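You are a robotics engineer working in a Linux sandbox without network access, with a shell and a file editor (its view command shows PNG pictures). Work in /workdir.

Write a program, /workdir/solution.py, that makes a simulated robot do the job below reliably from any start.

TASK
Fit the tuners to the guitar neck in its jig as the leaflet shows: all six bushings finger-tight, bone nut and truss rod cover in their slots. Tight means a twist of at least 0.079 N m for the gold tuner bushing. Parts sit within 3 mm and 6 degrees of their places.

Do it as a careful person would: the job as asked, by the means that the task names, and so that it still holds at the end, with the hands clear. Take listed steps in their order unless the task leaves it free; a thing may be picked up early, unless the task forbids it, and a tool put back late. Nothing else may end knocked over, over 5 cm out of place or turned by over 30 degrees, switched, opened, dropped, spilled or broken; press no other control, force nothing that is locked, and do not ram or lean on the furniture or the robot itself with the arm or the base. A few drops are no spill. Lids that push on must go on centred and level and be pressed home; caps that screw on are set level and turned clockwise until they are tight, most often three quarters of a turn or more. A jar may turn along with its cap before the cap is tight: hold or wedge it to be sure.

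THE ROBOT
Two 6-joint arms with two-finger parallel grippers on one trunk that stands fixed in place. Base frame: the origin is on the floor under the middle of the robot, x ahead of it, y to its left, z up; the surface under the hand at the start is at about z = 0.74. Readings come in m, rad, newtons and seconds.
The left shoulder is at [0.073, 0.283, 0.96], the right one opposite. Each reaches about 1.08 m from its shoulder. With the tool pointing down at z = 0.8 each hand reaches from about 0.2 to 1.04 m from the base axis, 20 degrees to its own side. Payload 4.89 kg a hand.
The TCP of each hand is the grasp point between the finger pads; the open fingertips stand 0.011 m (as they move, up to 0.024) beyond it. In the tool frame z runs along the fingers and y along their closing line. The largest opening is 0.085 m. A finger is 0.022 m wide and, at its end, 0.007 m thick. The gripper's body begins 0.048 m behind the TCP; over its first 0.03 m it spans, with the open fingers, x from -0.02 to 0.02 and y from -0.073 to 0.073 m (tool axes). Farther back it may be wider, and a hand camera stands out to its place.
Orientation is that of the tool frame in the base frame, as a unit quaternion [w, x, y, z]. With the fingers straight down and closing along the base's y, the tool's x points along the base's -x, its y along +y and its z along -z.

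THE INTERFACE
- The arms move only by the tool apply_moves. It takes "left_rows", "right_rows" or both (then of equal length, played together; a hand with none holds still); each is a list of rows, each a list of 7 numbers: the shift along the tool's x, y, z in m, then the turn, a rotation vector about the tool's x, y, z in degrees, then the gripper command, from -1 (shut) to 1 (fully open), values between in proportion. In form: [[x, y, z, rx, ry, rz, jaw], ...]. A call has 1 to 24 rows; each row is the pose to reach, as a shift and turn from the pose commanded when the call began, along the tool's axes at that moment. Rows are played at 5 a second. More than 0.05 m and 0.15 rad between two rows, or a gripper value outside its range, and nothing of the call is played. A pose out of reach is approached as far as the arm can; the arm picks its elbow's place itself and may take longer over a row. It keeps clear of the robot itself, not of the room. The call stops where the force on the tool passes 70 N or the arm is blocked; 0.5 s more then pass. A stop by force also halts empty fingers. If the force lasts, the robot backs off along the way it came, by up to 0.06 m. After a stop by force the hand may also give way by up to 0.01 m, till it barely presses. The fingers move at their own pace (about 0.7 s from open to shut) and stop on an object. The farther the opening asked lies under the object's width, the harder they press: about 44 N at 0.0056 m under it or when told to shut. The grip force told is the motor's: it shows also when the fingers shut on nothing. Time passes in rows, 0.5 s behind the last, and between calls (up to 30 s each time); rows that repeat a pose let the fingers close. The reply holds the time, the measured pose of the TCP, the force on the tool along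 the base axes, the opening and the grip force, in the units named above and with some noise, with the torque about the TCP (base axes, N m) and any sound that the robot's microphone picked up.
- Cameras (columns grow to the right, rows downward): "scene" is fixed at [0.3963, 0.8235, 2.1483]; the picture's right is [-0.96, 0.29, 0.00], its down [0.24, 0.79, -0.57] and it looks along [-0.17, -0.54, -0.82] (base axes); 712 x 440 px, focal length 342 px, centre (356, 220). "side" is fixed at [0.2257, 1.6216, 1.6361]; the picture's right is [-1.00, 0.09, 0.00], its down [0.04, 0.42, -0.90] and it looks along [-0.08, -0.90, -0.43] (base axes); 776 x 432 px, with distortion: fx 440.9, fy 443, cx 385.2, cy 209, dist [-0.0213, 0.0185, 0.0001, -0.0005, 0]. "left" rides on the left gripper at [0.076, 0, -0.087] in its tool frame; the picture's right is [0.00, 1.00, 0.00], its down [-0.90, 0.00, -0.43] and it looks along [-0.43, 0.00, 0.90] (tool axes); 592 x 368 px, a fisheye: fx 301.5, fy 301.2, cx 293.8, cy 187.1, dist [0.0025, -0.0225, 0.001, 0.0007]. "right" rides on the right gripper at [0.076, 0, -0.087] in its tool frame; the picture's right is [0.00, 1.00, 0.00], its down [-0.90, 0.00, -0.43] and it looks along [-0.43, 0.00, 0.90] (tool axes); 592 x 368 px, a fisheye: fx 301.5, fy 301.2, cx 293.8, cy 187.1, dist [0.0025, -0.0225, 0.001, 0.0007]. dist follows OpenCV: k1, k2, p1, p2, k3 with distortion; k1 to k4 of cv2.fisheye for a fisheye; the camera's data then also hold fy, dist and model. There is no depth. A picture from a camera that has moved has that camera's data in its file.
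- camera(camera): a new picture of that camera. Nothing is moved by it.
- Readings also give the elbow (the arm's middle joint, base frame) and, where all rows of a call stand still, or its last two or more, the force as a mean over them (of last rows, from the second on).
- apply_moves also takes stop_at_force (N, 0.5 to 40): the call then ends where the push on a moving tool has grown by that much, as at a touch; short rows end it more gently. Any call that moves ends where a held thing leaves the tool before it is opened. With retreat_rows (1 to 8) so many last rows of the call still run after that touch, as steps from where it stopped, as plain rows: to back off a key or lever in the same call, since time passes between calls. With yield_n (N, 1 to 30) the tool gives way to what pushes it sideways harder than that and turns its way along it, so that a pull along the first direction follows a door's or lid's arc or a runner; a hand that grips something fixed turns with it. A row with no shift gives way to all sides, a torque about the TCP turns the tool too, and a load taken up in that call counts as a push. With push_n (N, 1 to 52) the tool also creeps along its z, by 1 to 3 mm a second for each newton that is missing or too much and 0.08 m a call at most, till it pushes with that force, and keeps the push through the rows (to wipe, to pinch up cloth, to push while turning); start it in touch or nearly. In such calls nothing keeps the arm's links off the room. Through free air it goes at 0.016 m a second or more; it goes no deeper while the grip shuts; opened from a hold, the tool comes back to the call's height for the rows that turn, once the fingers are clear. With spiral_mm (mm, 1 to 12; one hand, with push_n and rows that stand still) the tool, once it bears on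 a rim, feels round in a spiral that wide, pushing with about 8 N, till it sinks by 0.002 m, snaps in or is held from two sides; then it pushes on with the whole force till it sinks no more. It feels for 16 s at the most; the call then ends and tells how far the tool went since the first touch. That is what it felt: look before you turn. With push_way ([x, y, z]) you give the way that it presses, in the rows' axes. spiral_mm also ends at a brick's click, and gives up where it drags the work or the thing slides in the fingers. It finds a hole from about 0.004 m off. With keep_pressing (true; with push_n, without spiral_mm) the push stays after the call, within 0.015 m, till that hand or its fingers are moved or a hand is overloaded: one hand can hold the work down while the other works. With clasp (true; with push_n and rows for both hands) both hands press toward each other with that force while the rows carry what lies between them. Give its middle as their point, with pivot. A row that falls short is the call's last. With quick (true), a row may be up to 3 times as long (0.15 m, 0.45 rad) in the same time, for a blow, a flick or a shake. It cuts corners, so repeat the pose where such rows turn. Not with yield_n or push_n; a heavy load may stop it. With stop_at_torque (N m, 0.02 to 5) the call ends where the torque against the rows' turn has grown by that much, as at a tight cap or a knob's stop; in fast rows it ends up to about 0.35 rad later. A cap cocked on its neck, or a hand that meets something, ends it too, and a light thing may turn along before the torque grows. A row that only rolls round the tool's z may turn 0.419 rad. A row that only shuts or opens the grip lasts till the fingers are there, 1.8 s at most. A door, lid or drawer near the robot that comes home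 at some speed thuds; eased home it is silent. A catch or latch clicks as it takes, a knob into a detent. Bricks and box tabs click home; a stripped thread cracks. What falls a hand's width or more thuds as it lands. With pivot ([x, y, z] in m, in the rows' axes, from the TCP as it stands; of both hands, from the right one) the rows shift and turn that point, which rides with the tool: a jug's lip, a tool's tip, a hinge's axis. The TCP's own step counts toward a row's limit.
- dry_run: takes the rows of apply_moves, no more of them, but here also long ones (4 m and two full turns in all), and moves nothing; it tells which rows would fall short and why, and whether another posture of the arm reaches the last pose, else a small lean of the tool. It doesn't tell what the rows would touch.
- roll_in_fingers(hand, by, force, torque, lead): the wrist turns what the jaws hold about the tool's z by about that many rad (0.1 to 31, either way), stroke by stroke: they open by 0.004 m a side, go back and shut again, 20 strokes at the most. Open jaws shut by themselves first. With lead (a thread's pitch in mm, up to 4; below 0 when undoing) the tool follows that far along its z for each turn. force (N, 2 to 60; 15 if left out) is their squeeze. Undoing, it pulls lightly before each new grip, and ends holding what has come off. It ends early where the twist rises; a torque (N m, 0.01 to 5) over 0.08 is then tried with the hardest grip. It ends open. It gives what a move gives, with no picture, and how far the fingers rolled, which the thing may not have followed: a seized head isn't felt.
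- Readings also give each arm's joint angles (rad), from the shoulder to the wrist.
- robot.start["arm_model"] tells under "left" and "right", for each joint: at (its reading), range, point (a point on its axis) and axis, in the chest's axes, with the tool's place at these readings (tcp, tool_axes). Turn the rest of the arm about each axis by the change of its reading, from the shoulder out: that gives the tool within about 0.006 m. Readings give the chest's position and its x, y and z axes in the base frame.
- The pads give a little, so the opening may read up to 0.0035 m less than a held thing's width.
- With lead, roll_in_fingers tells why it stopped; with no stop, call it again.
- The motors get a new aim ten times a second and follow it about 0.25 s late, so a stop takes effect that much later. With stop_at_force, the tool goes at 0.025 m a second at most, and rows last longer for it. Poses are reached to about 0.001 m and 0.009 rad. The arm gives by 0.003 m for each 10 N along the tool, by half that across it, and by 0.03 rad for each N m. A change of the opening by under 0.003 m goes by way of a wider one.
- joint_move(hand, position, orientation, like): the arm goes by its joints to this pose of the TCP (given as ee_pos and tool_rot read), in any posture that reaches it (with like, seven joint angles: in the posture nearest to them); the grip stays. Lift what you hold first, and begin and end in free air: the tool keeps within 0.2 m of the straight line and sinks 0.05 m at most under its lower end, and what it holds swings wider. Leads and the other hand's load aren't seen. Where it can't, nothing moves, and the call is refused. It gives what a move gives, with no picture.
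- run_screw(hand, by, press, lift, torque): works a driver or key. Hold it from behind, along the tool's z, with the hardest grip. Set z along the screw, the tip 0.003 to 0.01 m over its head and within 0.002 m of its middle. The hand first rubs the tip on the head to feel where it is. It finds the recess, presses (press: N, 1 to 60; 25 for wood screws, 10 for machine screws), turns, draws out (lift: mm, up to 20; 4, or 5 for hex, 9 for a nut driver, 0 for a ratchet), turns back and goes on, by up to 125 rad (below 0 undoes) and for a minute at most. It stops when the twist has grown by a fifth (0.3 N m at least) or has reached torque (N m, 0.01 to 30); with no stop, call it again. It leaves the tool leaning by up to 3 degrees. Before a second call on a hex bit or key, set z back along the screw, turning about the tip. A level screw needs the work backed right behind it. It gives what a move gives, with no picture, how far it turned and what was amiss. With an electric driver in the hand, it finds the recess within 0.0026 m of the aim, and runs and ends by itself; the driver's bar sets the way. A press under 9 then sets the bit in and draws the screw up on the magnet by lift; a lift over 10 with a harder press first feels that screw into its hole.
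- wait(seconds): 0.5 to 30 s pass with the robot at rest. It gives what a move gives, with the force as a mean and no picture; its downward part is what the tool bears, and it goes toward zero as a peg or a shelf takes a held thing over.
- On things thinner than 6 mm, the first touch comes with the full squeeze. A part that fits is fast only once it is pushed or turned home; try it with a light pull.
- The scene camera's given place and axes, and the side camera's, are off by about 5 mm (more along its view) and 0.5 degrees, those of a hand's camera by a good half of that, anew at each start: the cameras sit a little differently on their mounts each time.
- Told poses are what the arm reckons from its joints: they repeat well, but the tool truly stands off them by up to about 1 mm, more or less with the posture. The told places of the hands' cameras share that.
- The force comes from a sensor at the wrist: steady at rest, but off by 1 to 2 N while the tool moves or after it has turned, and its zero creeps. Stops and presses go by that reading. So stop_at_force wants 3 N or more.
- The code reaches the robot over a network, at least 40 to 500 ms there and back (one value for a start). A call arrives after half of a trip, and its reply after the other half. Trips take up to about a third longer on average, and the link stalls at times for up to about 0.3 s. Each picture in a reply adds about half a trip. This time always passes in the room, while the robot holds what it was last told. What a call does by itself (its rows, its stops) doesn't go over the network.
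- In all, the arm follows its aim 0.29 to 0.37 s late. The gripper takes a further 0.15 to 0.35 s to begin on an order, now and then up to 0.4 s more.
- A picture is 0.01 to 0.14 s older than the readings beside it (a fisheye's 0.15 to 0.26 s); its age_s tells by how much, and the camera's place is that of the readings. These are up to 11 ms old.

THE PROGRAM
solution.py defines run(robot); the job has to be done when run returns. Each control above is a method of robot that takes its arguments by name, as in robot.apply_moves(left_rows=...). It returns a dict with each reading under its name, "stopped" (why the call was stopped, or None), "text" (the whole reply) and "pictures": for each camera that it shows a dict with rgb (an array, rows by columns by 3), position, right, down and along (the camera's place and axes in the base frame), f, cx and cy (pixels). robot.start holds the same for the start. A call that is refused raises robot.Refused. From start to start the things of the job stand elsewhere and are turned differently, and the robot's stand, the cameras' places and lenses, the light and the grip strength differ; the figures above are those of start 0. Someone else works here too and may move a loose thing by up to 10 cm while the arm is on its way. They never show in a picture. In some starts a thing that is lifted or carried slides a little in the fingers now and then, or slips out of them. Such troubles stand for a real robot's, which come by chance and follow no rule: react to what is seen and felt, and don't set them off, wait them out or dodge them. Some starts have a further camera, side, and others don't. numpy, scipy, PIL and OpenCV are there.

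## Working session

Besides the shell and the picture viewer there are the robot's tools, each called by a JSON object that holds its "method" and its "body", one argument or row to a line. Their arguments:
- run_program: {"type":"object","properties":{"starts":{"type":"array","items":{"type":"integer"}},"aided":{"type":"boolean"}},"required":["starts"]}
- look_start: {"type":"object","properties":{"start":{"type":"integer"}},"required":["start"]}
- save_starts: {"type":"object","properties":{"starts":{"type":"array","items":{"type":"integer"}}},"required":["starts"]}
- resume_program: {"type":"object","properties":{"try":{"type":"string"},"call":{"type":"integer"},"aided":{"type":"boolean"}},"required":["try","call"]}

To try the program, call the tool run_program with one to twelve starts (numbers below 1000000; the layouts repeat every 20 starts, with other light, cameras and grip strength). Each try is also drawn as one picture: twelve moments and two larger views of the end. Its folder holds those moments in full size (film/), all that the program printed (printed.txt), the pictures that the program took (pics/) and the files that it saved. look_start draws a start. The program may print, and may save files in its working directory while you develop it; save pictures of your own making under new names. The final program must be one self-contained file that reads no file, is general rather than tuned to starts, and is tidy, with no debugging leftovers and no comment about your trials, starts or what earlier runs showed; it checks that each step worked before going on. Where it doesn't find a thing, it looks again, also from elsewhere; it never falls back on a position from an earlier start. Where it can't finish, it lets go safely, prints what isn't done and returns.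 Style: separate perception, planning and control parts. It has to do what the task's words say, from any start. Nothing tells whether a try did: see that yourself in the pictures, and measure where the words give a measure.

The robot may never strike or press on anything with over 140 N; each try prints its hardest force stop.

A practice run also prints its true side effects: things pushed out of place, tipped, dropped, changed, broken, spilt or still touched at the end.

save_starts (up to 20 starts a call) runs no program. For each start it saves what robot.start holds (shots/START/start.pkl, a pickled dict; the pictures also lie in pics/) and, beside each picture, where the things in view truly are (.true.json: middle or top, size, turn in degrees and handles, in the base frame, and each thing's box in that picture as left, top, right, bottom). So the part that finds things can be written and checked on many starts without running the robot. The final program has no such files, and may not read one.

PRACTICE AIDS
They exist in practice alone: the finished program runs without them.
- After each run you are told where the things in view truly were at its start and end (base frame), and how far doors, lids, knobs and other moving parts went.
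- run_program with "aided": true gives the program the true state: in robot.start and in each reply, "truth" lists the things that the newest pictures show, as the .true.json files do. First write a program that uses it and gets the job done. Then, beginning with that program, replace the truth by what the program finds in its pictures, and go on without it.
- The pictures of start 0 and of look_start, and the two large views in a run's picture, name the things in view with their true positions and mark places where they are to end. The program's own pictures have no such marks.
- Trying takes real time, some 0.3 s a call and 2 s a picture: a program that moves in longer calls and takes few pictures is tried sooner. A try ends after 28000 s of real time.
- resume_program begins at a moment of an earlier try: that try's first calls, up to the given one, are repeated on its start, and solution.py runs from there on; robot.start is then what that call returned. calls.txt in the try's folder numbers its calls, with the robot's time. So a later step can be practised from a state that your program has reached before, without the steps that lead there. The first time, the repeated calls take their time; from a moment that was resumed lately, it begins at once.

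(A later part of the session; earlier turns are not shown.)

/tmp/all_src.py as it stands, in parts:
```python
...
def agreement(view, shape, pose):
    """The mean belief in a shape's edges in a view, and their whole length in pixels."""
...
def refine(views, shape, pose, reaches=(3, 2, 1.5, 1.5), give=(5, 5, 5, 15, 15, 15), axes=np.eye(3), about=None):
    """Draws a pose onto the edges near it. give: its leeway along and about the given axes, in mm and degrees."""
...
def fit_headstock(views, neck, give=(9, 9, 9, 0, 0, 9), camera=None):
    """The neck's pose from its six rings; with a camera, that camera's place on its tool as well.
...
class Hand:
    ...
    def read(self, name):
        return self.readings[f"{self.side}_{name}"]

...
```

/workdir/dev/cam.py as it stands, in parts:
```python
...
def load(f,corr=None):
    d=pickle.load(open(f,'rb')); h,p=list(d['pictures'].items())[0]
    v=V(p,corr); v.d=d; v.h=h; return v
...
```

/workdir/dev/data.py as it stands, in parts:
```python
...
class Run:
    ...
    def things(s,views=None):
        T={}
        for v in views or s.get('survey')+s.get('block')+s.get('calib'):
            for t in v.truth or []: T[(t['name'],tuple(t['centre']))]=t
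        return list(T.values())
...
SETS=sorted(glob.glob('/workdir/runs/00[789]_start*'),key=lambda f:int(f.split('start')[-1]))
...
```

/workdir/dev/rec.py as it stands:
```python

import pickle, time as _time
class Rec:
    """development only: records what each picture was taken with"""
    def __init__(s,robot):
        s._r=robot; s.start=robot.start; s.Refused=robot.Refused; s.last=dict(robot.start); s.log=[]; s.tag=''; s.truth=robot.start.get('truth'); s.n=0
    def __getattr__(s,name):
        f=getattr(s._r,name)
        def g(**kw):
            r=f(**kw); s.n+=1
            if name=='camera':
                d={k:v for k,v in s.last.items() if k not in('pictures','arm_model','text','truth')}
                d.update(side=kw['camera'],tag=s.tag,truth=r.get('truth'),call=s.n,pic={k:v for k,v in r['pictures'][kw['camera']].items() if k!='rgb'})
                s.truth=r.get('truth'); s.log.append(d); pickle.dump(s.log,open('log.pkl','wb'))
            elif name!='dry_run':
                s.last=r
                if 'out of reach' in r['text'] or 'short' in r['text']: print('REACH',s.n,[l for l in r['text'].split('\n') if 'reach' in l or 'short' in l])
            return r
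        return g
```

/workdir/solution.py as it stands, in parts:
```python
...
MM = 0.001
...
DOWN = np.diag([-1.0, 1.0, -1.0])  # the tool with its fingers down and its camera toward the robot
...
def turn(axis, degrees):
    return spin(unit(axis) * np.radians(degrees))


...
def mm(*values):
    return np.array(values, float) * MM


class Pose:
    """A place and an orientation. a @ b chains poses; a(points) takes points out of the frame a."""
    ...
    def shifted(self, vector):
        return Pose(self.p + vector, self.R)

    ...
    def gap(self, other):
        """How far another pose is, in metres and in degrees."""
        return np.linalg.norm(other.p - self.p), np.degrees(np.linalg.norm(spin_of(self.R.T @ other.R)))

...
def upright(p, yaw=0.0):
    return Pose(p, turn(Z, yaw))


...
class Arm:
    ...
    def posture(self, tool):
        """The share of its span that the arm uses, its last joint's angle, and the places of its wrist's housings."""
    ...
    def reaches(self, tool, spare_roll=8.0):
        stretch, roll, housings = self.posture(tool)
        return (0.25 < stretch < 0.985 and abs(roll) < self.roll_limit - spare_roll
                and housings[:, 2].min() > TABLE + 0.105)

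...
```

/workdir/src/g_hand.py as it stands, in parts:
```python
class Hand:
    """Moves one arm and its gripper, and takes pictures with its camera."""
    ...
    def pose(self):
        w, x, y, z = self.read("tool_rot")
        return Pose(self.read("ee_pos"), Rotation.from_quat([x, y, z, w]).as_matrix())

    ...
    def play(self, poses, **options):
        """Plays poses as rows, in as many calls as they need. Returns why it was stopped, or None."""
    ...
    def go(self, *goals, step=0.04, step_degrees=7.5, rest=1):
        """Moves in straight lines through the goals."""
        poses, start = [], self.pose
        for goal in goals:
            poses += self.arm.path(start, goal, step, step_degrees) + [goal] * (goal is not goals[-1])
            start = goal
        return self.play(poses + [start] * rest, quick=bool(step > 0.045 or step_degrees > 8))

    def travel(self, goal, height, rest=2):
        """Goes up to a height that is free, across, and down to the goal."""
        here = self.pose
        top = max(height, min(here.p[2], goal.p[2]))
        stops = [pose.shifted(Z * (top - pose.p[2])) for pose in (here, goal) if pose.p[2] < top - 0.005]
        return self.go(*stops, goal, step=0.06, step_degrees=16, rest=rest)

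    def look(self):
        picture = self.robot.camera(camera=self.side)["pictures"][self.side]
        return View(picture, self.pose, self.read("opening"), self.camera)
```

View /workdir/start0/pics/000_scene.png

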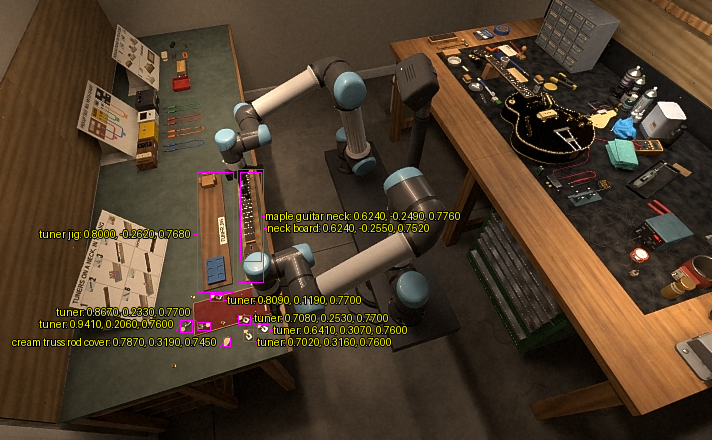

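```bash
cd /workdir && cat dev/e4.py dev/base.py tmp/lay.py; python tmp/lay.py 2>&1 | head -5; ls runs/006_start0 runs/006_start0/film; tail -30 runs/006_start0/printed.txt | cut -c1-250
```

```text
def J(w): return w/0.0425-1
def run(robot):
    d=Dev(robot); h='left'
    # fingertip reach
    d.move(h,[0.66,0.41,0.80],DOWN)
    for w in (0.085,0.06,0.04,0.028,0.02,0.012,0.0):
        d.move(h,[0.66,0.41,0.772],jaw=J(w),hold=4); d.st(h,'pre')
        if w in(0.085,0.04,0.02,0): d.shot(h,f'open{int(w*1000)}')
        d.move(h,[0.66,0.41,0.745],step=0.002,stop_at_force=3); d.st(h,f'w {w}')
        d.move(h,[0.66,0.41,0.772])
    # gripper outline seen by the other hand
    d.move(h,[0.6,0.3,0.95],DOWN,jaw=J(0.02)); d.move(h,[0.6,0.1,0.95],DOWN)
    R=rz(90)@ry(-60)@DOWN
    d.move('right',[0.6,-0.2,1.05],DOWN); d.move('right',[0.6,-0.07,1.06],R,hold=2)
    d.shot('right','grip_side')
    d.move(h,R=rz(90)@DOWN,hold=2); d.shot('right','grip_front20')
    d.move(h,jaw=1,hold=4); d.shot('right','grip_front85')
    d.move('right',[0.6,-0.3,1.05],R); d.move('right',[0.5,-0.45,1.0],DOWN)
    # tuner
    a=45; post=np.array([0.641,0.307,0.74])+rz(a)@[0,0.013,0]
    R=rz(a-90)@DOWN
    d.move(h,post+[0,0,0.08],R,jaw=J(0.04),hold=2); d.shot(h,'pre_t')
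    d.move(h,post+[0,0,0.0295],step=0.015,hold=2); d.st(h)
    d.move(h,jaw=-1,hold=1); d.st(h,'shut'); d.shot(h,'grip_t')
    d.move(h,rel=[0,0,0.1],step=0.025); d.st(h,'lift')
    pk=np.array([0.7995+0.021,-0.006,0.768])
    d.move(h,pk+[0,0,0.09],DOWN,hold=1); d.move(h,pk+[0,0,0.04],hold=2); d.st(h); d.shot(h,'over_t')
    d.move(h,pk+[0,0,0.025],step=0.001,stop_at_force=6); d.st(h,'down'); d.extra(); d.shot(h,'in_t')
    d.move(h,jaw=J(0.03),hold=1); d.st(h,'open')
    d.move(h,rel=[0,0,0.07],step=0.02,hold=1); d.shot(h,'done_t'); print(d.things('tuner'))
    # cover underside
    c=np.array([0.787,0.319,0.74]); R=rz(58)@DOWN
    d.move(h,c+[0,0,0.15],R,jaw=J(0.045)); d.move(h,c+[0,0,0.028],step=0.02,hold=2); d.move(h,jaw=-1,hold=1); d.st(h,'cover')
    d.move(h,c+[0,0,0.2],step=0.025,hold=1); d.shot(h,'cover_held')
    d.move(h,[0.6,0.1,1.0],DOWN,hold=1)
    R=rz(90)@ry(-70)@DOWN
    d.move('right',[0.6,-0.2,1.0],DOWN); d.move('right',[0.6,0.03,0.985],R,hold=2); d.shot('right','cover_under')
    d.move(h,R=rz(90)@DOWN,hold=2); d.shot('right','cover_under2')
import numpy as np, cv2, pickle, time
from scipy.spatial.transform import Rotation as Rot
np.set_printoptions(precision=4,suppress=True,linewidth=200)
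DOWN = np.array([[-1.,0,0],[0,1,0],[0,0,-1]])
def qR(q): return Rot.from_quat([q[1],q[2],q[3],q[0]]).as_matrix()
def Rq(R):
    q=Rot.from_matrix(R).as_quat(); return [q[3],q[0],q[1],q[2]]
def rz(a): return Rot.from_euler('z',a,degrees=True).as_matrix()
def ry(a): return Rot.from_euler('y',a,degrees=True).as_matrix()
def rx(a): return Rot.from_euler('x',a,degrees=True).as_matrix()
CAM_P=np.array([0.076,0,-0.087])
class Dev:
    def __init__(s,robot):
        s.r=robot; s.last=robot.start; s.jaw={h:(1 if robot.start[h+'_finger_force']<5 else -1) for h in ('left','right')}; s.n=0
        s.cmd={h:s.pose(h) for h in ('left','right')}; s.truth=robot.start.get('truth')
    def pose(s,h): return np.array(s.last[h+'_ee_pos']),qR(s.last[h+'_tool_rot'])
    def move(s,h,p=None,R=None,jaw=None,step=0.045,hold=0,rel=None,**kw):
        if jaw is not None: s.jaw[h]=jaw
        if p is None: p=s.cmd[h][0]
        if rel is not None: p=p+np.array(rel)
        if R is None: R=s.cmd[h][1]
        while True:
            p0,R0=s.cmd[h]
            d=R0.T@(np.array(p)-p0); w=Rot.from_matrix(R0.T@R).as_rotvec()
            n=int(max(1,np.ceil(np.linalg.norm(d)/step),np.ceil(np.linalg.norm(w)/0.14)))
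            m=min(n,24-hold)
            rows=[[*(d*k/n),*np.degrees(w*k/n),s.jaw[h]] for k in range(1,m+1)]
            rows+=[rows[-1]]*hold
            s.last=s.r.apply_moves(**{h+'_rows':[[float(v) for v in r] for r in rows]},**kw)
            s.cmd[h]=(p0+R0@d*m/n,R0@Rot.from_rotvec(w*m/n).as_matrix())
            if s.last['stopped']: print('stopped',s.last['stopped'])
            if s.last['stopped'] or 'out of reach' in s.last['text'] or 'push_n' in kw:
                if 'out of reach' in s.last['text']: print('REACH',[l for l in s.last['text'].split('\n') if 'reach' in l])
                s.cmd[h]=s.pose(h); return s.last
            if m==n: return s.last
    def fix(s,h,p,R,n=1):
        for _ in range(n):
            s.cmd[h]=s.pose(h); s.move(h,p,R,hold=1)
    def look(s,target,dist,R):
        along=R@np.array([-0.43,0,0.9]); along/=np.linalg.norm(along)
        return np.array(target)-along*dist-R@CAM_P
    def shot(s,cam,name=None):
        r=s.r.camera(camera=cam); s.n+=1
        d=dict(s.last); d.update(r); s.truth=r.get('truth')
        pickle.dump(d,open(f'shot_{s.n:03d}_{name or cam}.pkl','wb'))
        return r
    def things(s,name): return [t for t in s.truth if name==t['name'] or (name!='tuner' and name in t['name'])]
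    def st(s,h,tag=''):
        l=s.last; print(tag,'t',l['time'],'p',l[h+'_ee_pos'],'q',l[h+'_tool_rot'],'F',l[h+'_wrist_force'],'T',l[h+'_torque'],'open',l[h+'_opening'],'ff',l[h+'_finger_force'],l['stopped'])
    def extra(s):
        for l in s.last['text'].split('\n'):
            if not any(l.startswith(a) for a in ('time','left_','right_','chest','left joints','right joints')): print('   >>',l)
import json,glob,sys,os
for s in range(20):
    T=[]
    for f in sorted(glob.glob(f'shots/{s}/pics/*.true.json')):
        for t in json.load(open(f))['things']:
            k=(t['name'],tuple(t['centre']))
            if k not in [(a['name'],tuple(a['centre'])) for a in T]: T.append(t)
    print('== start',s)
    for t in sorted(T,key=lambda t:t['name']):
        print('  ',t['name'][:22].ljust(22),t['centre'],t['size'],t['yaw'],t['tilt'],t['foot_top_z'])
== start 0
   cream truss rod cover  [0.787, 0.319, 0.745] [0.038, 0.024, 0.01] 58.0 0 [0.74, 0.75]
   gold tuner bushing     [0.99, 0.352, 0.745] [0.015, 0.015, 0.011] -146.0 0 [0.74, 0.751]
   gold tuner bushing     [0.613, 0.124, 0.755] [0.015, 0.015, 0.011] -104.0 0 [0.75, 0.761]
   gold tuner bushing     [0.793, 0.241, 0.755] [0.015, 0.015, 0.011] 19.0 0 [0.75, 0.761]
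runs/006_start0:
calls.txt
film
film.png
pics
printed.txt
shot_001_open85.pkl
shot_002_open40.pkl
shot_003_open20.pkl
shot_004_open0.pkl
shot_005_grip_side.pkl
shot_006_grip_front20.pkl
shot_007_grip_front85.pkl
shot_008_pre_t.pkl
shot_009_grip_t.pkl
shot_010_over_t.pkl
shot_011_in_t.pkl
shot_012_done_t.pkl
shot_013_cover_held.pkl
shot_014_cover_under.pkl
shot_015_cover_under2.pkl
solution.py

runs/006_start0/film:
00_0s.png
01_13s.png
02_19s.png
03_30s.png
04_41s.png
05_51s.png
06_58s.png
07_70s.png
08_83s.png
09_94s.png
10_99s.png
11_110s.png
stopped stopped in row 14 (left hand): the force on the tool changed by as much as was asked; the commanded pose now lies on the row's line, as far along as the tool got
w 0.085 t 7.5 p [0.6599, 0.4097, 0.7506] q [0.0, 0.0, 1.0, -0.001] F [0.1, 0.5, 0.4] T [-0.05, 0.01, 0.0] open 0.085 ff 0.0 stopped in row 14 (left hand): the force on the tool changed by as much as was asked; the commanded pose now lies on the row's
pre t 11.0 p [0.6601, 0.41, 0.7722] q [0.0, 0.0, 1.0, 0.0] F [0.4, -0.1, -0.7] T [0.01, 0.05, -0.01] open 0.0605 ff 0.0 None
stopped stopped in row 9 (left hand): the force on the tool changed by as much as was asked; the commanded pose now lies on the row's line, as far along as the tool got
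w 0.06 t 13.5 p [0.6602, 0.4101, 0.7586] q [0.0, 0.0, 1.0, -0.001] F [-0.4, 0.3, 1.4] T [-0.03, -0.06, 0.02] open 0.0605 ff 0.3 stopped in row 9 (left hand): the force on the tool changed by as much as was asked; the commanded pose now lies on the ro
pre t 16.8 p [0.6601, 0.4101, 0.7721] q [0.0, 0.0, 1.0, 0.0] F [-0.4, -0.1, -0.2] T [0.02, -0.06, 0.02] open 0.0406 ff 0.0 None
stopped stopped in row 7 (left hand): the force on the tool changed by as much as was asked; the commanded pose now lies on the row's line, as far along as the tool got
w 0.04 t 19.1 p [0.6602, 0.4101, 0.7621] q [0.0, 0.0, 1.0, -0.001] F [-0.3, 0.0, 1.0] T [0.0, -0.03, -0.01] open 0.0406 ff 0.0 stopped in row 7 (left hand): the force on the tool changed by as much as was asked; the commanded pose now lies on the row
pre t 22.6 p [0.6603, 0.41, 0.772] q [0.0, 0.0, 1.0, 0.0] F [-0.2, 0.2, 0.1] T [-0.03, -0.01, -0.01] open 0.0285 ff 0.0 None
stopped stopped in row 7 (left hand): the force on the tool changed by as much as was asked; the commanded pose now lies on the row's line, as far along as the tool got
w 0.028 t 24.6 p [0.6602, 0.4098, 0.7637] q [0.0, 0.0, 1.0, 0.0] F [0.2, -0.2, 1.0] T [0.05, 0.0, -0.01] open 0.0285 ff 0.0 stopped in row 7 (left hand): the force on the tool changed by as much as was asked; the commanded pose now lies on the row's 
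pre t 27.7 p [0.6592, 0.4102, 0.772] q [0.001, 0.0, 1.0, 0.0] F [0.2, -0.4, -0.2] T [0.06, 0.02, -0.02] open 0.0203 ff 0.1 None
stopped stopped in row 7 (left hand): the force on the tool changed by as much as was asked; the commanded pose now lies on the row's line, as far along as the tool got
w 0.02 t 29.9 p [0.6592, 0.41, 0.7641] q [0.0, 0.0, 1.0, 0.0] F [0.2, 0.2, 1.2] T [-0.03, 0.01, 0.0] open 0.0203 ff 0.0 stopped in row 7 (left hand): the force on the tool changed by as much as was asked; the commanded pose now lies on the row's line
pre t 33.1 p [0.6601, 0.41, 0.7722] q [0.001, 0.0, 1.0, 0.0] F [-0.3, 0.1, 0.1] T [0.0, -0.03, 0.01] open 0.0125 ff 0.0 None
stopped stopped in row 6 (left hand): the force on the tool changed by as much as was asked; the commanded pose now lies on the row's line, as far along as the tool got
w 0.012 t 35.1 p [0.66, 0.4098, 0.7644] q [0.0, 0.0, 1.0, 0.0] F [0.0, 0.2, 1.2] T [-0.05, -0.02, 0.0] open 0.0125 ff 0.0 stopped in row 6 (left hand): the force on the tool changed by as much as was asked; the commanded pose now lies on the row's li
pre t 38.4 p [0.66, 0.41, 0.7714] q [0.001, 0.0, 1.0, 0.0] F [-0.1, 0.4, -0.2] T [-0.06, -0.02, 0.0] open 0.0 ff 31.4 None
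stopped stopped in row 6 (left hand): the force on the tool changed by as much as was asked; the commanded pose now lies on the row's line, as far along as the tool got
w 0.0 t 40.5 p [0.6603, 0.4102, 0.7637] q [0.0, 0.0, 1.0, 0.0] F [-0.3, -0.2, 1.4] T [0.03, -0.04, -0.01] open 0.0 ff 31.5 stopped in row 6 (left hand): the force on the tool changed by as much as was asked; the commanded pose now lies on the row's l
 t 70.4 p [0.632, 0.3165, 0.7701] q [-0.001, 0.383, 0.924, 0.0] F [0.2, -2.4, 1.4] T [0.33, -0.01, 0.0] open 0.0406 ff 0.0 None
shut t 72.2 p [0.632, 0.3165, 0.7702] q [-0.001, 0.383, 0.924, 0.0] F [0.1, -2.4, 1.8] T [0.31, -0.01, 0.0] open 0.0199 ff 44.1 None
lift t 74.1 p [0.6314, 0.3165, 0.869] q [-0.001, 0.383, 0.924, 0.0] F [0.3, -2.9, 0.3] T [0.37, 0.02, -0.02] open 0.0199 ff 44.5 None
 t 78.6 p [0.8201, -0.0063, 0.8082] q [0.001, 0.0, 1.0, 0.0] F [0.2, -0.3, 0.6] T [0.04, 0.02, 0.0] open 0.0199 ff 44.2 None
stopped stopped in row 15 (left hand): the force on the tool changed by as much as was asked; the commanded pose now lies on the row's line, as far along as the tool got
down t 82.6 p [0.8206, -0.0064, 0.7989] q [0.001, 0.0, 1.0, 0.0] F [0.1, -0.2, 0.9] T [0.02, -0.03, 0.01] open 0.0199 ff 43.9 stopped in row 15 (left hand): the force on the tool changed by as much as was asked; the commanded pose now lies on the row
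   >> stopped in row 15 (left hand): the force on the tool changed by as much as was asked; the commanded pose now lies on the row's line, as far along as the tool got
open t 84.5 p [0.8206, -0.0064, 0.7989] q [0.001, 0.0, 1.0, 0.0] F [0.0, -0.2, 0.0] T [0.03, 0.0, 0.0] open 0.0296 ff 0.0 None
[{'name': 'tuner', 'centre': [0.835, -0.006, 0.789], 'size': [0.02, 0.048, 0.04], 'yaw': 90.0, 'tilt': 0, 'foot_top_z': [0.769, 0.809]}, {'name': 'tuner', 'centre': [0.809, 0.119, 0.77], 'size': [0.02, 0.048, 0.04], 'yaw': 60.0, 'tilt': 0, 'foot_top_
cover t 94.1 p [0.787, 0.3193, 0.7683] q [0.0, -0.483, 0.876, -0.001] F [-0.1, 3.0, -0.9] T [-0.36, 0.04, 0.01] open 0.0242 ff 43.5 None
```

```bash
cd /workdir && cat > /tmp/l.py <<'E'
exec(open('/workdir/dev/data.py').read())
for s in sys.argv[1:]:
    r=Run([f for f in SETS if f.endswith('start'+s)][0]); print('==',s)
    for t in sorted(r.things(),key=lambda t:t['name']): print('  ',t['name'][-14:].ljust(14),t['centre'],t['size'],t['yaw'],t['tilt'],t['foot_top_z'],{k:v for k,v in t.items() if k not in('name','centre','size','yaw','tilt','foot_top_z','box')})
E
python /tmp/l.py 38; python - <<'E'
import pickle
d=pickle.load(open('/workdir/runs/006_start0/shot_012_done_t.pkl','rb'))
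print(d.keys()); print(d['truth'][0]); print(d['text'][:600])
E
cat runs/009_start38/calls.txt | head -5; ls runs/009_start38/pics | head -60
```

```text
== 38
   russ rod cover [0.468, 0.118, 0.755] [0.038, 0.024, 0.01] -141.0 0 [0.75, 0.76] {}
    tuner bushing [0.518, 0.105, 0.745] [0.015, 0.015, 0.011] -96.0 0 [0.74, 0.751] {}
    tuner bushing [0.817, 0.145, 0.745] [0.015, 0.015, 0.011] 50.0 0 [0.74, 0.751] {}
    tuner bushing [0.651, 0.301, 0.745] [0.015, 0.015, 0.011] 130.0 0 [0.74, 0.751] {}
    tuner bushing [0.419, 0.003, 0.745] [0.015, 0.015, 0.011] -2.0 0 [0.74, 0.751] {}
    tuner bushing [0.558, 0.088, 0.745] [0.015, 0.015, 0.011] -23.0 0 [0.74, 0.751] {}
    tuner bushing [0.525, 0.34, 0.745] [0.015, 0.015, 0.011] -19.0 0 [0.74, 0.751] {}
   le guitar neck [0.49, -0.256, 0.776] [0.642, 0.075, 0.025] -90.0 0 [0.764, 0.789] {}
   neck board     [0.49, -0.262, 0.752] [0.67, 0.09, 0.024] -90.0 0 [0.74, 0.764] {}
   ed tuner board [0.6, 0.187, 0.749] [0.146, 0.32, 0.018] -90.0 0 [0.74, 0.758] {}
   otted bone nut [0.464, 0.223, 0.758] [0.006, 0.043, 0.009] 0.0 0 [0.754, 0.763] {}
   tuner          [0.784, 0.298, 0.76] [0.02, 0.048, 0.04] -85.0 0 [0.74, 0.78] {}
   tuner          [0.562, 0.3, 0.76] [0.02, 0.048, 0.04] 82.0 0 [0.74, 0.78] {}
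   tuner          [0.697, 0.256, 0.77] [0.02, 0.048, 0.04] -105.0 0 [0.75, 0.79] {}
   tuner          [0.806, 0.224, 0.76] [0.02, 0.048, 0.04] -154.0 0 [0.74, 0.78] {}
   tuner          [0.507, 0.206, 0.77] [0.02, 0.048, 0.04] -121.0 0 [0.75, 0.79] {}
   tuner          [0.755, 0.094, 0.76] [0.02, 0.048, 0.04] 81.0 0 [0.74, 0.78] {}
   tuner jig      [0.65, -0.262, 0.768] [0.67, 0.124, 0.056] -90.0 0 [0.74, 0.796] {}
   tuner leaflet  [0.978, -0.177, 0.873] [0.42, 0.193, 0.265] -98.0 0 [0.74, 1.005] {}
dict_keys(['stopped', 'text', 'time', 'left_ee_pos', 'left_tool_rot', 'left_wrist_force', 'left_torque', 'left_opening', 'left_finger_force', 'left_joint angles', 'left_elbow', 'right_ee_pos', 'right_tool_rot', 'right_wrist_force', 'right_torque', 'right_opening', 'right_finger_force', 'right_joint angles', 'right_elbow', "left joints allow a turn about the tool's z of", 'chest position', 'chest axes', 'truth', 'pictures', 'taken'])
{'name': 'maple guitar neck', 'centre': [0.624, -0.249, 0.776], 'size': [0.642, 0.075, 0.025], 'yaw': -92.0, 'tilt': 0, 'foot_top_z': [0.764, 0.789]}
taken
1 2.5 s apply_moves
2 4.9 s apply_moves
3 5.0 s camera
4 6.8 s apply_moves
5 6.9 s camera
000_left.json
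000_left.png
000_right.json
000_right.png
000_scene.json
000_scene.png
000_side.json
000_side.png
003_right.json
003_right.png
006_right.json
006_right.png
008_right.json
008_right.png
010_right.json
010_right.png
013_right.json
013_right.png
016_right.json
016_right.png
019_right.json
019_right.png
021_right.json
021_right.png
023_right.json
023_right.png
026_right.json
026_right.png
030_left.json
030_left.png
032_left.json
032_left.png
034_left.json
034_left.png
037_left.json
037_left.png
039_left.json
039_left.png
041_left.json
041_left.png
044_left.json
044_left.png
046_left.json
046_left.png
048_left.json
048_left.png
051_left.json
051_left.png
053_left.json
053_left.png
056_left.json
056_left.png
058_left.json
058_left.png
060_left.json
060_left.png
063_left.json
063_left.png
065_left.json
065_left.png
```

{"method": "look_start", "body": {
  "start": 18
}}

```text
time: 0.0
left_ee_pos: [0.6379, 0.2008, 1.0686]
left_tool_rot: [0.0, 0.0, 1.0, 0.0]
left_wrist_force: [0.0, 0.0, 0.0]
left_torque: [0.0, 0.0, 0.0]
left_opening: 0.0853
left_finger_force: 0.0
left_joint angles: [0.143, 0.276, 0.0, 1.445, 1.721, 1.571, 0.145]
left_elbow: [0.174, 0.396, 1.3689]
right_ee_pos: [0.6403, -0.2937, 1.0121]
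right_tool_rot: [0.0, 0.001, 1.0, 0.0]
right_wrist_force: [0.0, 0.0, 0.0]
right_torque: [0.0, 0.0, 0.0]
right_opening: 0.0853
right_finger_force: 0.1
right_joint angles: [-0.012, 0.248, 0.0, 1.628, 1.878, 1.571, -0.012]
right_elbow: [0.1649, -0.4139, 1.372]
chest position: [0.0002, 0.0001, 0.9598]
chest axes: [[1.0, 0.0, 0.0], [0.0, 1.0, 0.0], [0.0, 0.0, 1.0]]
pictures: runs/010_start18/pics/000_scene.png, runs/010_start18/pics/000_right.png, runs/010_start18/pics/000_left.png, runs/010_start18/pics/000_side.png
```

```bash
cd /workdir && cat >> src/g_hand.py <<'E'

    def settle(self, goal):
        """Takes out what a move has left over."""
        for _ in range(3):
            distance, degrees = self.pose.gap(goal)
            if distance < 0.2 * MM and degrees < 0.15:
                break
            self.go(goal)

    def feel(self, way, force=4.0, step=1.5 * MM):
        """Moves along a vector until the hand meets something. Tells whether it did."""
        count = int(np.ceil(np.linalg.norm(way) / step))
        poses = [self.pose.shifted(way * (k + 1) / count) for k in range(count)]
        return self.play(poses + poses[-1:], stop_at_force=force) is not None

    def grip(self, width):
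        """Asks for an opening and returns the one that the fingers come to."""
        self.width = float(np.clip(width, 0, WIDEST))
        self.play([self.pose] * 2)
        return self.read("opening")
E
cat > dev/build.sh <<'E'
#!/bin/bash
cd /workdir; cat src/*.py dev/rec.py "$@" > solution.py; python -c "import ast;ast.parse(open('solution.py').read())"
E
chmod +x dev/build.sh
cat > dev/x_common.py <<'E'

np.set_printoptions(precision=4,suppress=True,linewidth=200)
def tool_for(hand,target,dist,R,off=25.5):
    d=R@np.array([-np.sin(np.radians(off)),0,np.cos(np.radians(off))])
    return Pose(np.array(target)-d*dist-R@hand.camera.mount.p,R)
class Ex:
    def __init__(s,robot):
        s.robot=Rec(robot); s.rd=dict(robot.start); s.L,s.R=Hand(s.robot,'left',s.rd),Hand(s.robot,'right',s.rd)
        s.park={'left':Pose([0.42,0.55,1.0],DOWN),'right':Pose([0.42,-0.55,1.0],DOWN)}
    def shot(s,h,tag):
        s.robot.tag=tag; return h.look()
    def tr(s,key): return [t for t in s.robot.truth if (t['name']==key if key=='tuner' else key in t['name'])]
    def show(s,key):
        for t in s.tr(key): print('   T',t['name'][-10:],t['centre'],t['yaw'],t['tilt'],t['foot_top_z'])
    def st(s,h,tag=''):
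        print(tag,'call',s.robot.n,'t',s.rd['time'],'p',h.pose.p,'F',h.read('wrist_force'),'T',h.read('torque'),'o',h.read('opening'),'ff',h.read('finger_force'),(s.rd['stopped'] or '')[:60])
    def extra(s):
        for l in s.rd['text'].split('\n'):
            if not any(l.startswith(a) for a in ('time','left_','right_','chest','left joints','right joints','left:','right:')): print('   >>',l)
E
cat > dev/x1.py <<'E'
def run(robot):
    e=Ex(robot); L,R=e.L,e.R
    J=np.array([0.65,-0.262,0]); B=J+[0,0.256,0.773]; neck0=upright([0.49,-0.256+0.25,0.778],90)
    e.L.travel(e.park['left'],0.95)
    def calib(h):
        vs=[]
        for Rm,off,dist in ((turn(Z,-90)@DOWN,15,0.16),(turn(X,22)@DOWN,20,0.17),(turn(Y,28)@DOWN,25,0.17),(turn(Y,-15)@DOWN,20,0.17),(turn(Z,90)@DOWN,15,0.16)):
            g=tool_for(h,neck0.p,dist,Rm,off)
            if h.arm.reaches(g): h.travel(g,0.84); vs.append(e.shot(h,'calib'))
        bv=[]
        for Rm in (DOWN,turn(Z,-90 if h.side=='left' else 90)@DOWN):
            h.travel(tool_for(h,B,0.16,Rm,10),0.84); bv.append(e.shot(h,'block'))
        h.travel(Pose([0.5,-0.06,0.98],DOWN),0.84); vs.append(e.shot(h,'survey'))
        n=fit_headstock(vs+bv,neck0,camera=h.camera)
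        b=refine(bv,BLOCK,upright(B,90),(6,4,2,1.5,1.5),(5,5,3,0.01,0.01,3),about=np.zeros(3))
        print(h.side,'neck',n.p,n.yaw,'block',b.p,b.yaw,[agreement(v,BLOCK,b) for v in bv])
        return n,b
    nR,bR=calib(R); R.travel(e.park['right'],0.95)
    nL,bL=calib(L)
    print('STATE',repr([(x.p.tolist(),x.R.tolist()) for x in (nR,bR,nL,bL,L.camera.mount,R.camera.mount)]))
    spots=[[0.784,0.298],[0.562,0.3],[0.697,0.256],[0.806,0.224],[0.507,0.206],[0.755,0.094]]
    for k,sp in enumerate(spots):
        L.travel(tool_for(L,[*sp,0.76],0.16,DOWN,8),0.86); e.shot(L,'top')
        t=min(e.tr('tuner'),key=lambda t:np.linalg.norm(np.array(t['centre'][:2])-sp))
        P=upright([0,0,0],t['yaw']); P.p=np.array(t['centre'])-P.R@TUNER.middle; P.p[2]=t['foot_top_z'][0]
        hole=HOLES[k]; goal=bL@Pose(hole+mm(0,0,-4),turn(Z,0 if hole[1]<0 else 180))
        for flip in (-90,90):
            G=Pose(mm(0,0,30),turn(Z,flip)@DOWN)
            if abs(L.arm.posture(P@G)[1])<170 and L.arm.reaches(goal@G): break
        L.width=0.04; L.travel((P@G).shifted(Z*0.05),0.86); L.go(P@G,step=0.02); L.settle(P@G); L.grip(0); e.st(L,'grip')
        L.go(L.pose.shifted(Z*0.06),step=0.025)
        L.travel((goal@G).shifted(Z*0.05),0.87); L.go((goal@G).shifted(Z*0.008),step=0.02); L.settle((goal@G).shifted(Z*0.008))
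        L.feel(-Z*0.012,6,1*MM); e.st(L,'in'); L.grip(0.028); L.go(L.pose.shifted(Z*0.06),step=0.025)
    L.travel(tool_for(L,B,0.17,DOWN,10),0.86); e.shot(L,'tuners'); e.show('tuner'); e.st(L,'end')
E
dev/build.sh dev/x_common.py dev/x1.py
```

```text
(no output)
```

{"method": "run_program", "body": {
  "starts": [38],
  "aided": true
}}

```text
start 38: the program ran to its end; ended at 242 s after 146 calls; force stops 0; side effects: none; picture: runs/011_start38/film.png
truly, at the start (base frame, m): maple guitar neck middle [0.49, -0.256, 0.776], turned -90.0 degrees; tuner middle [0.784, 0.298, 0.76], turned -85.0 degrees; tuner middle [0.562, 0.3, 0.76], turned 82.0 degrees; tuner middle [0.697, 0.256, 0.77], turned -105.0 degrees; tuner middle [0.806, 0.224, 0.76], turned -154.0 degrees; tuner middle [0.507, 0.206, 0.77], turned -121.0 degrees; tuner middle [0.755, 0.094, 0.76], turned 81.0 degrees; slotted bone nut middle [0.464, 0.223, 0.758], turned 0.0 degrees; cream truss rod cover middle [0.468, 0.118, 0.755], turned -141.0 degrees; gold tuner bushing middle [0.518, 0.105, 0.745], turned -96.0 degrees; gold tuner bushing middle [0.817, 0.145, 0.745], turned 50.0 degrees; gold tuner bushing middle [0.651, 0.301, 0.745], turned 130.0 degrees; gold tuner bushing middle [0.419, 0.003, 0.745], turned -2.0 degrees; gold tuner bushing middle [0.558, 0.088, 0.745], turned -23.0 degrees; gold tuner bushing middle [0.525, 0.34, 0.745], turned -19.0 degrees; red tuner board middle [0.6, 0.187, 0.749], turned -90.0 degrees
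truly, at the end (base frame, m): maple guitar neck middle [0.49, -0.256, 0.776], turned -90.0 degrees; tuner middle [0.684, -0.044, 0.789], turned 90.0 degrees; tuner middle [0.616, -0.044, 0.789], turned -89.0 degrees; tuner middle [0.684, -0.006, 0.789], turned 90.0 degrees; tuner middle [0.616, -0.006, 0.789], turned -90.0 degrees; tuner middle [0.684, 0.032, 0.789], turned 90.0 degrees; tuner middle [0.616, 0.032, 0.789], turned -91.0 degrees; slotted bone nut middle [0.466, 0.223, 0.758], turned -1.0 degrees; cream truss rod cover middle [0.468, 0.118, 0.755], turned -142.0 degrees; gold tuner bushing middle [0.518, 0.105, 0.745], turned -97.0 degrees; gold tuner bushing middle [0.817, 0.145, 0.745], turned 50.0 degrees; gold tuner bushing middle [0.651, 0.301, 0.745], turned 130.0 degrees; gold tuner bushing middle [0.419, 0.003, 0.745], turned -2.0 degrees; gold tuner bushing middle [0.558, 0.088, 0.745], turned -23.0 degrees; red tuner board middle [0.602, 0.184, 0.749], turned -91.0 degrees; tuner jig middle [0.65, -0.262, 0.768], turned -90.0 degrees
0.4339724121157467], [0.9999923007435814, -0.00035004997836751337, 0.003908441962182902], [-0.003673125505842706, -0.43397446761894826, 0.9009176819243082]]), ([0.07629703930915097, 0.0016272114402618987, -0.08547533405783762], [[-0.0028472205392486645, -0.9017924640384084, -0.4321599763267491], [0.9999959348328371, -0.002634077123705587, -0.0010917671483090332], [-0.00015379532059363606, -0.432161328026053, 0.9017962978997848]])]
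grip call 42 t 60.4 p [0.7972 0.2994 0.7703] F [0.8, -0.1, 0.8] T [-0.01, 0.13, 0.02] o 0.0198 ff 36.8 
in call 50 t 75.4 p [ 0.6719 -0.0434  0.7995] F [1.0, -0.9, 1.9] T [0.12, 0.11, 0.0] o 0.0198 ff 36.9 stopped in row 13 (left hand): the force on the tool changed
grip call 61 t 93.0 p [0.5481 0.302  0.7704] F [6.5, 5.5, -0.4] T [-0.85, 1.0, 0.05] o 0.0198 ff 37.3 
in call 69 t 106.8 p [ 0.6297 -0.0434  0.8046] F [0.1, -0.5, 1.1] T [0.08, 0.04, 0.01] o 0.0198 ff 37.0 stopped in row 8 (left hand): the force on the tool changed 
grip call 80 t 126.0 p [0.7101 0.2532 0.7797] F [13.9, 12.2, -0.9] T [-1.83, 2.14, 0.12] o 0.0198 ff 36.4 
in call 87 t 140.2 p [ 0.6723 -0.0054  0.7987] F [0.5, -0.4, 1.1] T [0.06, 0.04, 0.0] o 0.0198 ff 36.9 stopped in row 13 (left hand): the force on the tool changed
grip call 97 t 156.3 p [0.8115 0.2118 0.7695] F [6.5, 4.5, -0.7] T [-0.69, 0.99, 0.03] o 0.0198 ff 36.9 
in call 105 t 172.8 p [ 0.6302 -0.0053  0.7987] F [0.3, -0.3, 1.5] T [0.05, 0.04, 0.01] o 0.0198 ff 37.1 stopped in row 13 (left hand): the force on the tool changed
grip call 116 t 191.8 p [0.5182 0.1992 0.781 ] F [11.3, 11.9, 3.6] T [-1.93, 1.98, 0.12] o 0.0198 ff 36.8 
in call 123 t 205.4 p [0.6714 0.0324 0.8002] F [0.3, 0.9, 2.1] T [-0.08, 0.02, -0.01] o 0.0198 ff 36.6 stopped in row 12 (left hand): the force on the tool changed
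grip call 133 t 220.1 p [0.7429 0.0968 0.7741] F [-2.3, 2.4, 20.3] T [0.45, -0.08, -0.08] o 0.0198 ff 36.8 
in call 141 t 234.2 p [0.6299 0.0324 0.8031] F [-0.8, -0.7, 0.7] T [0.06, -0.13, 0.02] o 0.0198 ff 36.4 stopped in row 10 (left hand): the force on the tool changed
   T tuner [0.684, -0.044, 0.789] 90.0 0 [0.769, 0.809]
   T tuner [0.616, -0.044, 0.789] -89.0 0 [0.769, 0.809]
   T tuner [0.684, -0.006, 0.789] 90.0 0 [0.769, 0.809]
   T tuner [0.616, -0.006, 0.789] -90.0 0 [0.769, 0.809]
   T tuner [0.684, 0.032, 0.789] 90.0 0 [0.769, 0.809]
   T tuner [0.616, 0.032, 0.789] -91.0 0 [0.769, 0.809]
end call 146 t 242.3 p [ 0.6957 -0.0071  0.8552] F [6.0, 6.0, -1.2] T [-0.93, 0.93, 0.09] o 0.0282 ff 0.1
```

```bash
cd /workdir && head -c 1500 runs/011_start38/printed.txt; python - <<'E'
exec(open('/workdir/dev/data.py').read())
r=Run('runs/011_start38')
for v in r.views:
    d=v.d;h=v.side; print(v.tag,h,d['time'],v.tool.p,d[h+'_wrist_force'],d[h+'_torque'],d[h+'_joint angles'])
E
```

```text
right neck [ 0.4899 -0.0054  0.7777] 90.03007330678315 block [ 0.6498 -0.0054  0.7733] 90.01208686559177 [(0.719596550571885, 1361.201957105445), (0.8147817519373768, 1186.3960934293084)]
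left neck [ 0.4908 -0.0058  0.778 ] 90.05982392198398 block [ 0.6507 -0.0055  0.7738] 90.0057854457028 [(0.7386944867669719, 1365.9477193628609), (0.7688811047486626, 1184.2444171112047)]
STATE [([0.4898887059668497, -0.005382288619313082, 0.7777419455356092], [[-0.0005248781962278914, -0.99999986225143, 0.0], [0.99999986225143, -0.0005248781962278914, 0.0], [0.0, 0.0, 1.0]]), ([0.6498379468379399, -0.005407322861352818, 0.7733269244869101], [[-0.0002109556024899335, -0.9999999777485541, 7.906164321451948e-07], [0.9999999777154367, -0.00021095559601809735, 8.17697345410187e-06], [-8.17680648719288e-06, 7.923413928930329e-07, 0.999999999966256]]), ([0.4908183241285019, -0.005754917430170675, 0.7779507006610181], [[-0.0010441242203599055, -0.9999994549021577, 0.0], [0.9999994549021577, -0.0010441242203599055, 0.0], [0.0, 0.0, 1.0]]), ([0.6506996425384484, -0.005513655521142499, 0.7737673466442828], [[-0.00010097504953914068, -0.9999999948909958, 4.695494690349399e-06], [0.9999999948383244, -0.00010097510252849476, -1.1286278946333212e-05], [1.1286753016707056e-05, 4.694355033534535e-06, 0.9999999999252861]]), ([0.07552343795852762, 0.0011156664536697083, -0.08567813941300875], [[0.0013807978046893462, -0.9009251017259224, -0.4339724121157467], [0.9999923007435814, -0.00035004997836751337, 0.00calib right 5.0 [ 0.489 -0.042  0.846] [-1.8, 5.0, -2.9] [-0.55, -0.25, 0.04] [0.485, 0.401, 0.0, 1.906, 2.307, 1.569, 2.056]
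calib right 7.8 [ 0.509 -0.034  0.846] [-0.8, 0.7, 0.5] [-0.11, -0.14, -0.04] [0.328, 0.394, 0.0, 2.026, 2.548, 1.208, 0.351]
calib right 9.7 [ 0.527 -0.006  0.836] [-1.1, -0.2, 1.8] [0.04, -0.26, -0.01] [0.429, 0.686, 0.0, 1.408, 1.649, 1.372, 0.386]
calib right 11.6 [ 0.49  -0.006  0.854] [0.8, 0.2, -1.3] [-0.02, 0.07, -0.02] [0.602, 0.41, 0.0, 1.972, 2.599, 1.723, 0.588]
calib right 14.3 [0.49  0.03  0.846] [1.9, -5.5, 2.9] [0.64, 0.27, -0.04] [0.59, 0.494, 0.0, 1.754, 2.251, 1.569, -0.986]
block right 17.0 [ 0.699 -0.006  0.844] [-0.2, -0.1, -0.5] [0.03, -0.03, 0.0] [0.398, 0.784, 0.0, 1.248, 2.025, 1.569, 0.4]
block right 19.8 [0.65  0.043 0.844] [2.4, -5.5, 2.3] [0.65, 0.31, -0.05] [0.489, 0.756, 0.0, 1.3, 2.058, 1.578, -1.079]
survey right 22.5 [ 0.5   -0.061  0.98 ] [-0.2, 0.0, -0.2] [0.0, -0.02, -0.01] [0.445, 0.215, 0.0, 1.759, 1.977, 1.567, 0.442]
calib left 29.8 [ 0.487 -0.042  0.846] [-4.8, -4.1, -0.2] [0.61, -0.73, -0.04] [0.611, 0.51, 0.0, 1.731, 2.241, 1.573, -0.963]
calib left 32.5 [ 0.509 -0.034  0.846] [0.1, 0.5, 0.4] [-0.11, 0.01, 0.0] [0.688, 0.656, 0.0, 1.452, 1.857, 1.859, 0.719]
calib left 34.4 [ 0.526 -0.006  0.836] [-0.8, -1.0, 0.9] [0.11, -0.19, -0.05] [0.447, 0.702, 0.0, 1.379, 1.635, 1.368, 0.405]
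calib left 36.3 [ 0.489 -0.006  0.854] [0.3, -0.6, -0.7] [0.1, 0.01, -0.01] [0.62, 0.424, 0.0, 1.948, 2.592, 1.721, 0.599]
calib left 39.1 [0.49  0.03  0.846] [5.2, 3.8, -0.5] [-0.57, 0.78, 0.06] [0.504, 0.417, 0.0, 1.88, 2.295, 1.571, 2.08]
block left 41.8 [ 0.699 -0.007  0.844] [0.3, 0.1, -0.3] [-0.02, 0.03, 0.0] [0.414, 0.798, 0.0, 1.223, 2.021, 1.574, 0.41]
block left 44.5 [ 0.65  -0.056  0.845] [-4.3, -4.6, 0.2] [0.72, -0.66, -0.04] [0.501, 0.771, 0.0, 1.272, 2.047, 1.571, -1.07]
survey left 47.2 [ 0.5   -0.06   0.981] [0.5, 0.4, 0.0] [-0.04, 0.09, 0.0] [0.62, 0.403, 0.0, 1.499, 1.899, 1.566, 0.623]
top left 51.4 [0.839 0.297 0.834] [1.1, 0.7, -0.5] [-0.09, 0.16, 0.01] [-0.012, 0.855, 0.0, 1.143, 1.998, 1.573, -0.01]
top left 83.8 [0.616 0.299 0.833] [7.2, 6.1, 0.1] [-0.93, 1.11, 0.06] [-0.024, 0.417, 0.0, 1.927, 2.344, 1.571, -0.03]
top left 114.8 [0.75  0.255 0.832] [7.3, 6.6, -0.8] [-1.0, 1.14, 0.07] [0.044, 0.686, 0.0, 1.466, 2.154, 1.567, 0.04]
top left 145.8 [0.859 0.223 0.833] [0.2, -0.9, 0.2] [0.13, 0.03, -0.01] [0.079, 0.941, 0.0, 0.983, 1.927, 1.573, 0.079]
top left 180.8 [0.561 0.205 0.833] [6.5, 5.7, 1.2] [-0.87, 0.99, 0.07] [0.157, 0.374, 0.0, 1.995, 2.367, 1.574, 0.152]
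top left 210.6 [0.808 0.093 0.834] [0.6, 0.8, 0.2] [-0.09, 0.06, 0.02] [0.248, 0.923, 0.0, 1.014, 1.943, 1.574, 0.243]
tuners left 242.3 [ 0.696 -0.007  0.855] [6.0, 6.0, -1.2] [-0.93, 0.93, 0.09] [0.414, 0.777, 0.0, 1.232, 2.014, 1.566, 0.41]
```

View /workdir/runs/011_start38/film.png

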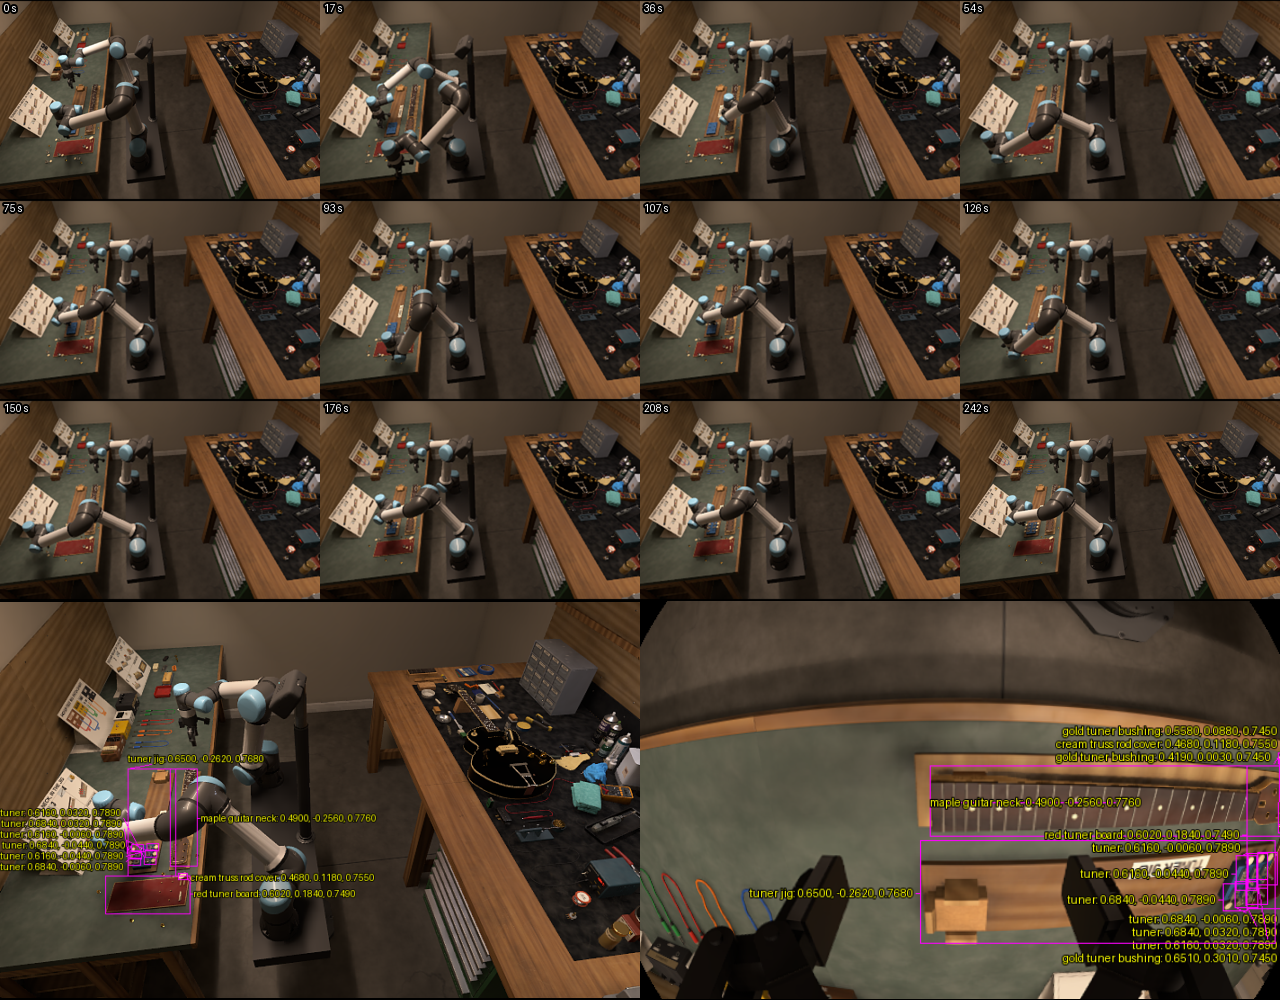

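```bash
cd /workdir && (echo -n "STATE="; grep '^STATE' runs/011_start38/printed.txt | cut -c7-) > dev/state38.py && cat >> dev/state38.py <<'E'
def load(e):
    s=[Pose(*x) for x in STATE]; e.L.camera.mount,e.R.camera.mount=s[4:]; return s[:4]
E
cat > dev/x2.py <<'E'
def run(robot):
    e=Ex(robot); L,R=e.L,e.R; nR,bR,nL,bL=load(e); L.width=0.085
    L.travel(Pose([0.6,0.25,0.95],DOWN),0.9)
    G=Pose(mm(-270,0,14),turn(Z,180)@DOWN)   # tool x along +u
    print(R.arm.posture(nR@G)[:2])
    G=Pose(mm(-270,0,6),DOWN)
    print(R.arm.posture(nR@G)[:2])
    R.width=0.08; R.travel((nR@G).shifted(Z*0.07),0.9); e.shot(R,'preneck'); R.go((nR@G).shifted(Z*0.012),step=0.02); R.settle((nR@G).shifted(Z*0.012))
    R.feel(-Z*0.012,4); e.st(R,'down'); R.grip(0); e.st(R,'grip'); R.play([R.pose]*4); e.st(R,'rest')
    R.go(R.pose.shifted(Z*0.015),step=0.005,rest=4); e.st(R,'lift'); e.shot(R,'lift'); e.show('maple')
    R.go((nR@G).shifted(Z*0.05),step=0.01,rest=4); e.st(R,'lift'); 
    seat=bR@Pose(mm(0,0,22))
    R.go((seat@G).shifted(Z*0.035),step=0.02,rest=3); R.settle((seat@G).shifted(Z*0.035)); e.st(R,'over')
    vs=[]
    for Rm,off in ((turn(Z,90)@DOWN,15),(turn(Z,90)@turn(Y,25)@DOWN,15),(DOWN,10)):
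        L.travel(tool_for(L,bL.p+mm(0,0,57),0.16,Rm,off),0.92); vs.append(e.shot(L,'air'))
    e.show('maple')
    n=fit_headstock(vs,bL@Pose(mm(0,0,57)),give=(9,9,9,2,3,3)); print(DBG,n.p,n.yaw,n.R[2])
    e.st(R,'end')
E
dev/build.sh dev/x_common.py dev/state38.py dev/x2.py
```

```text
(no output)
```

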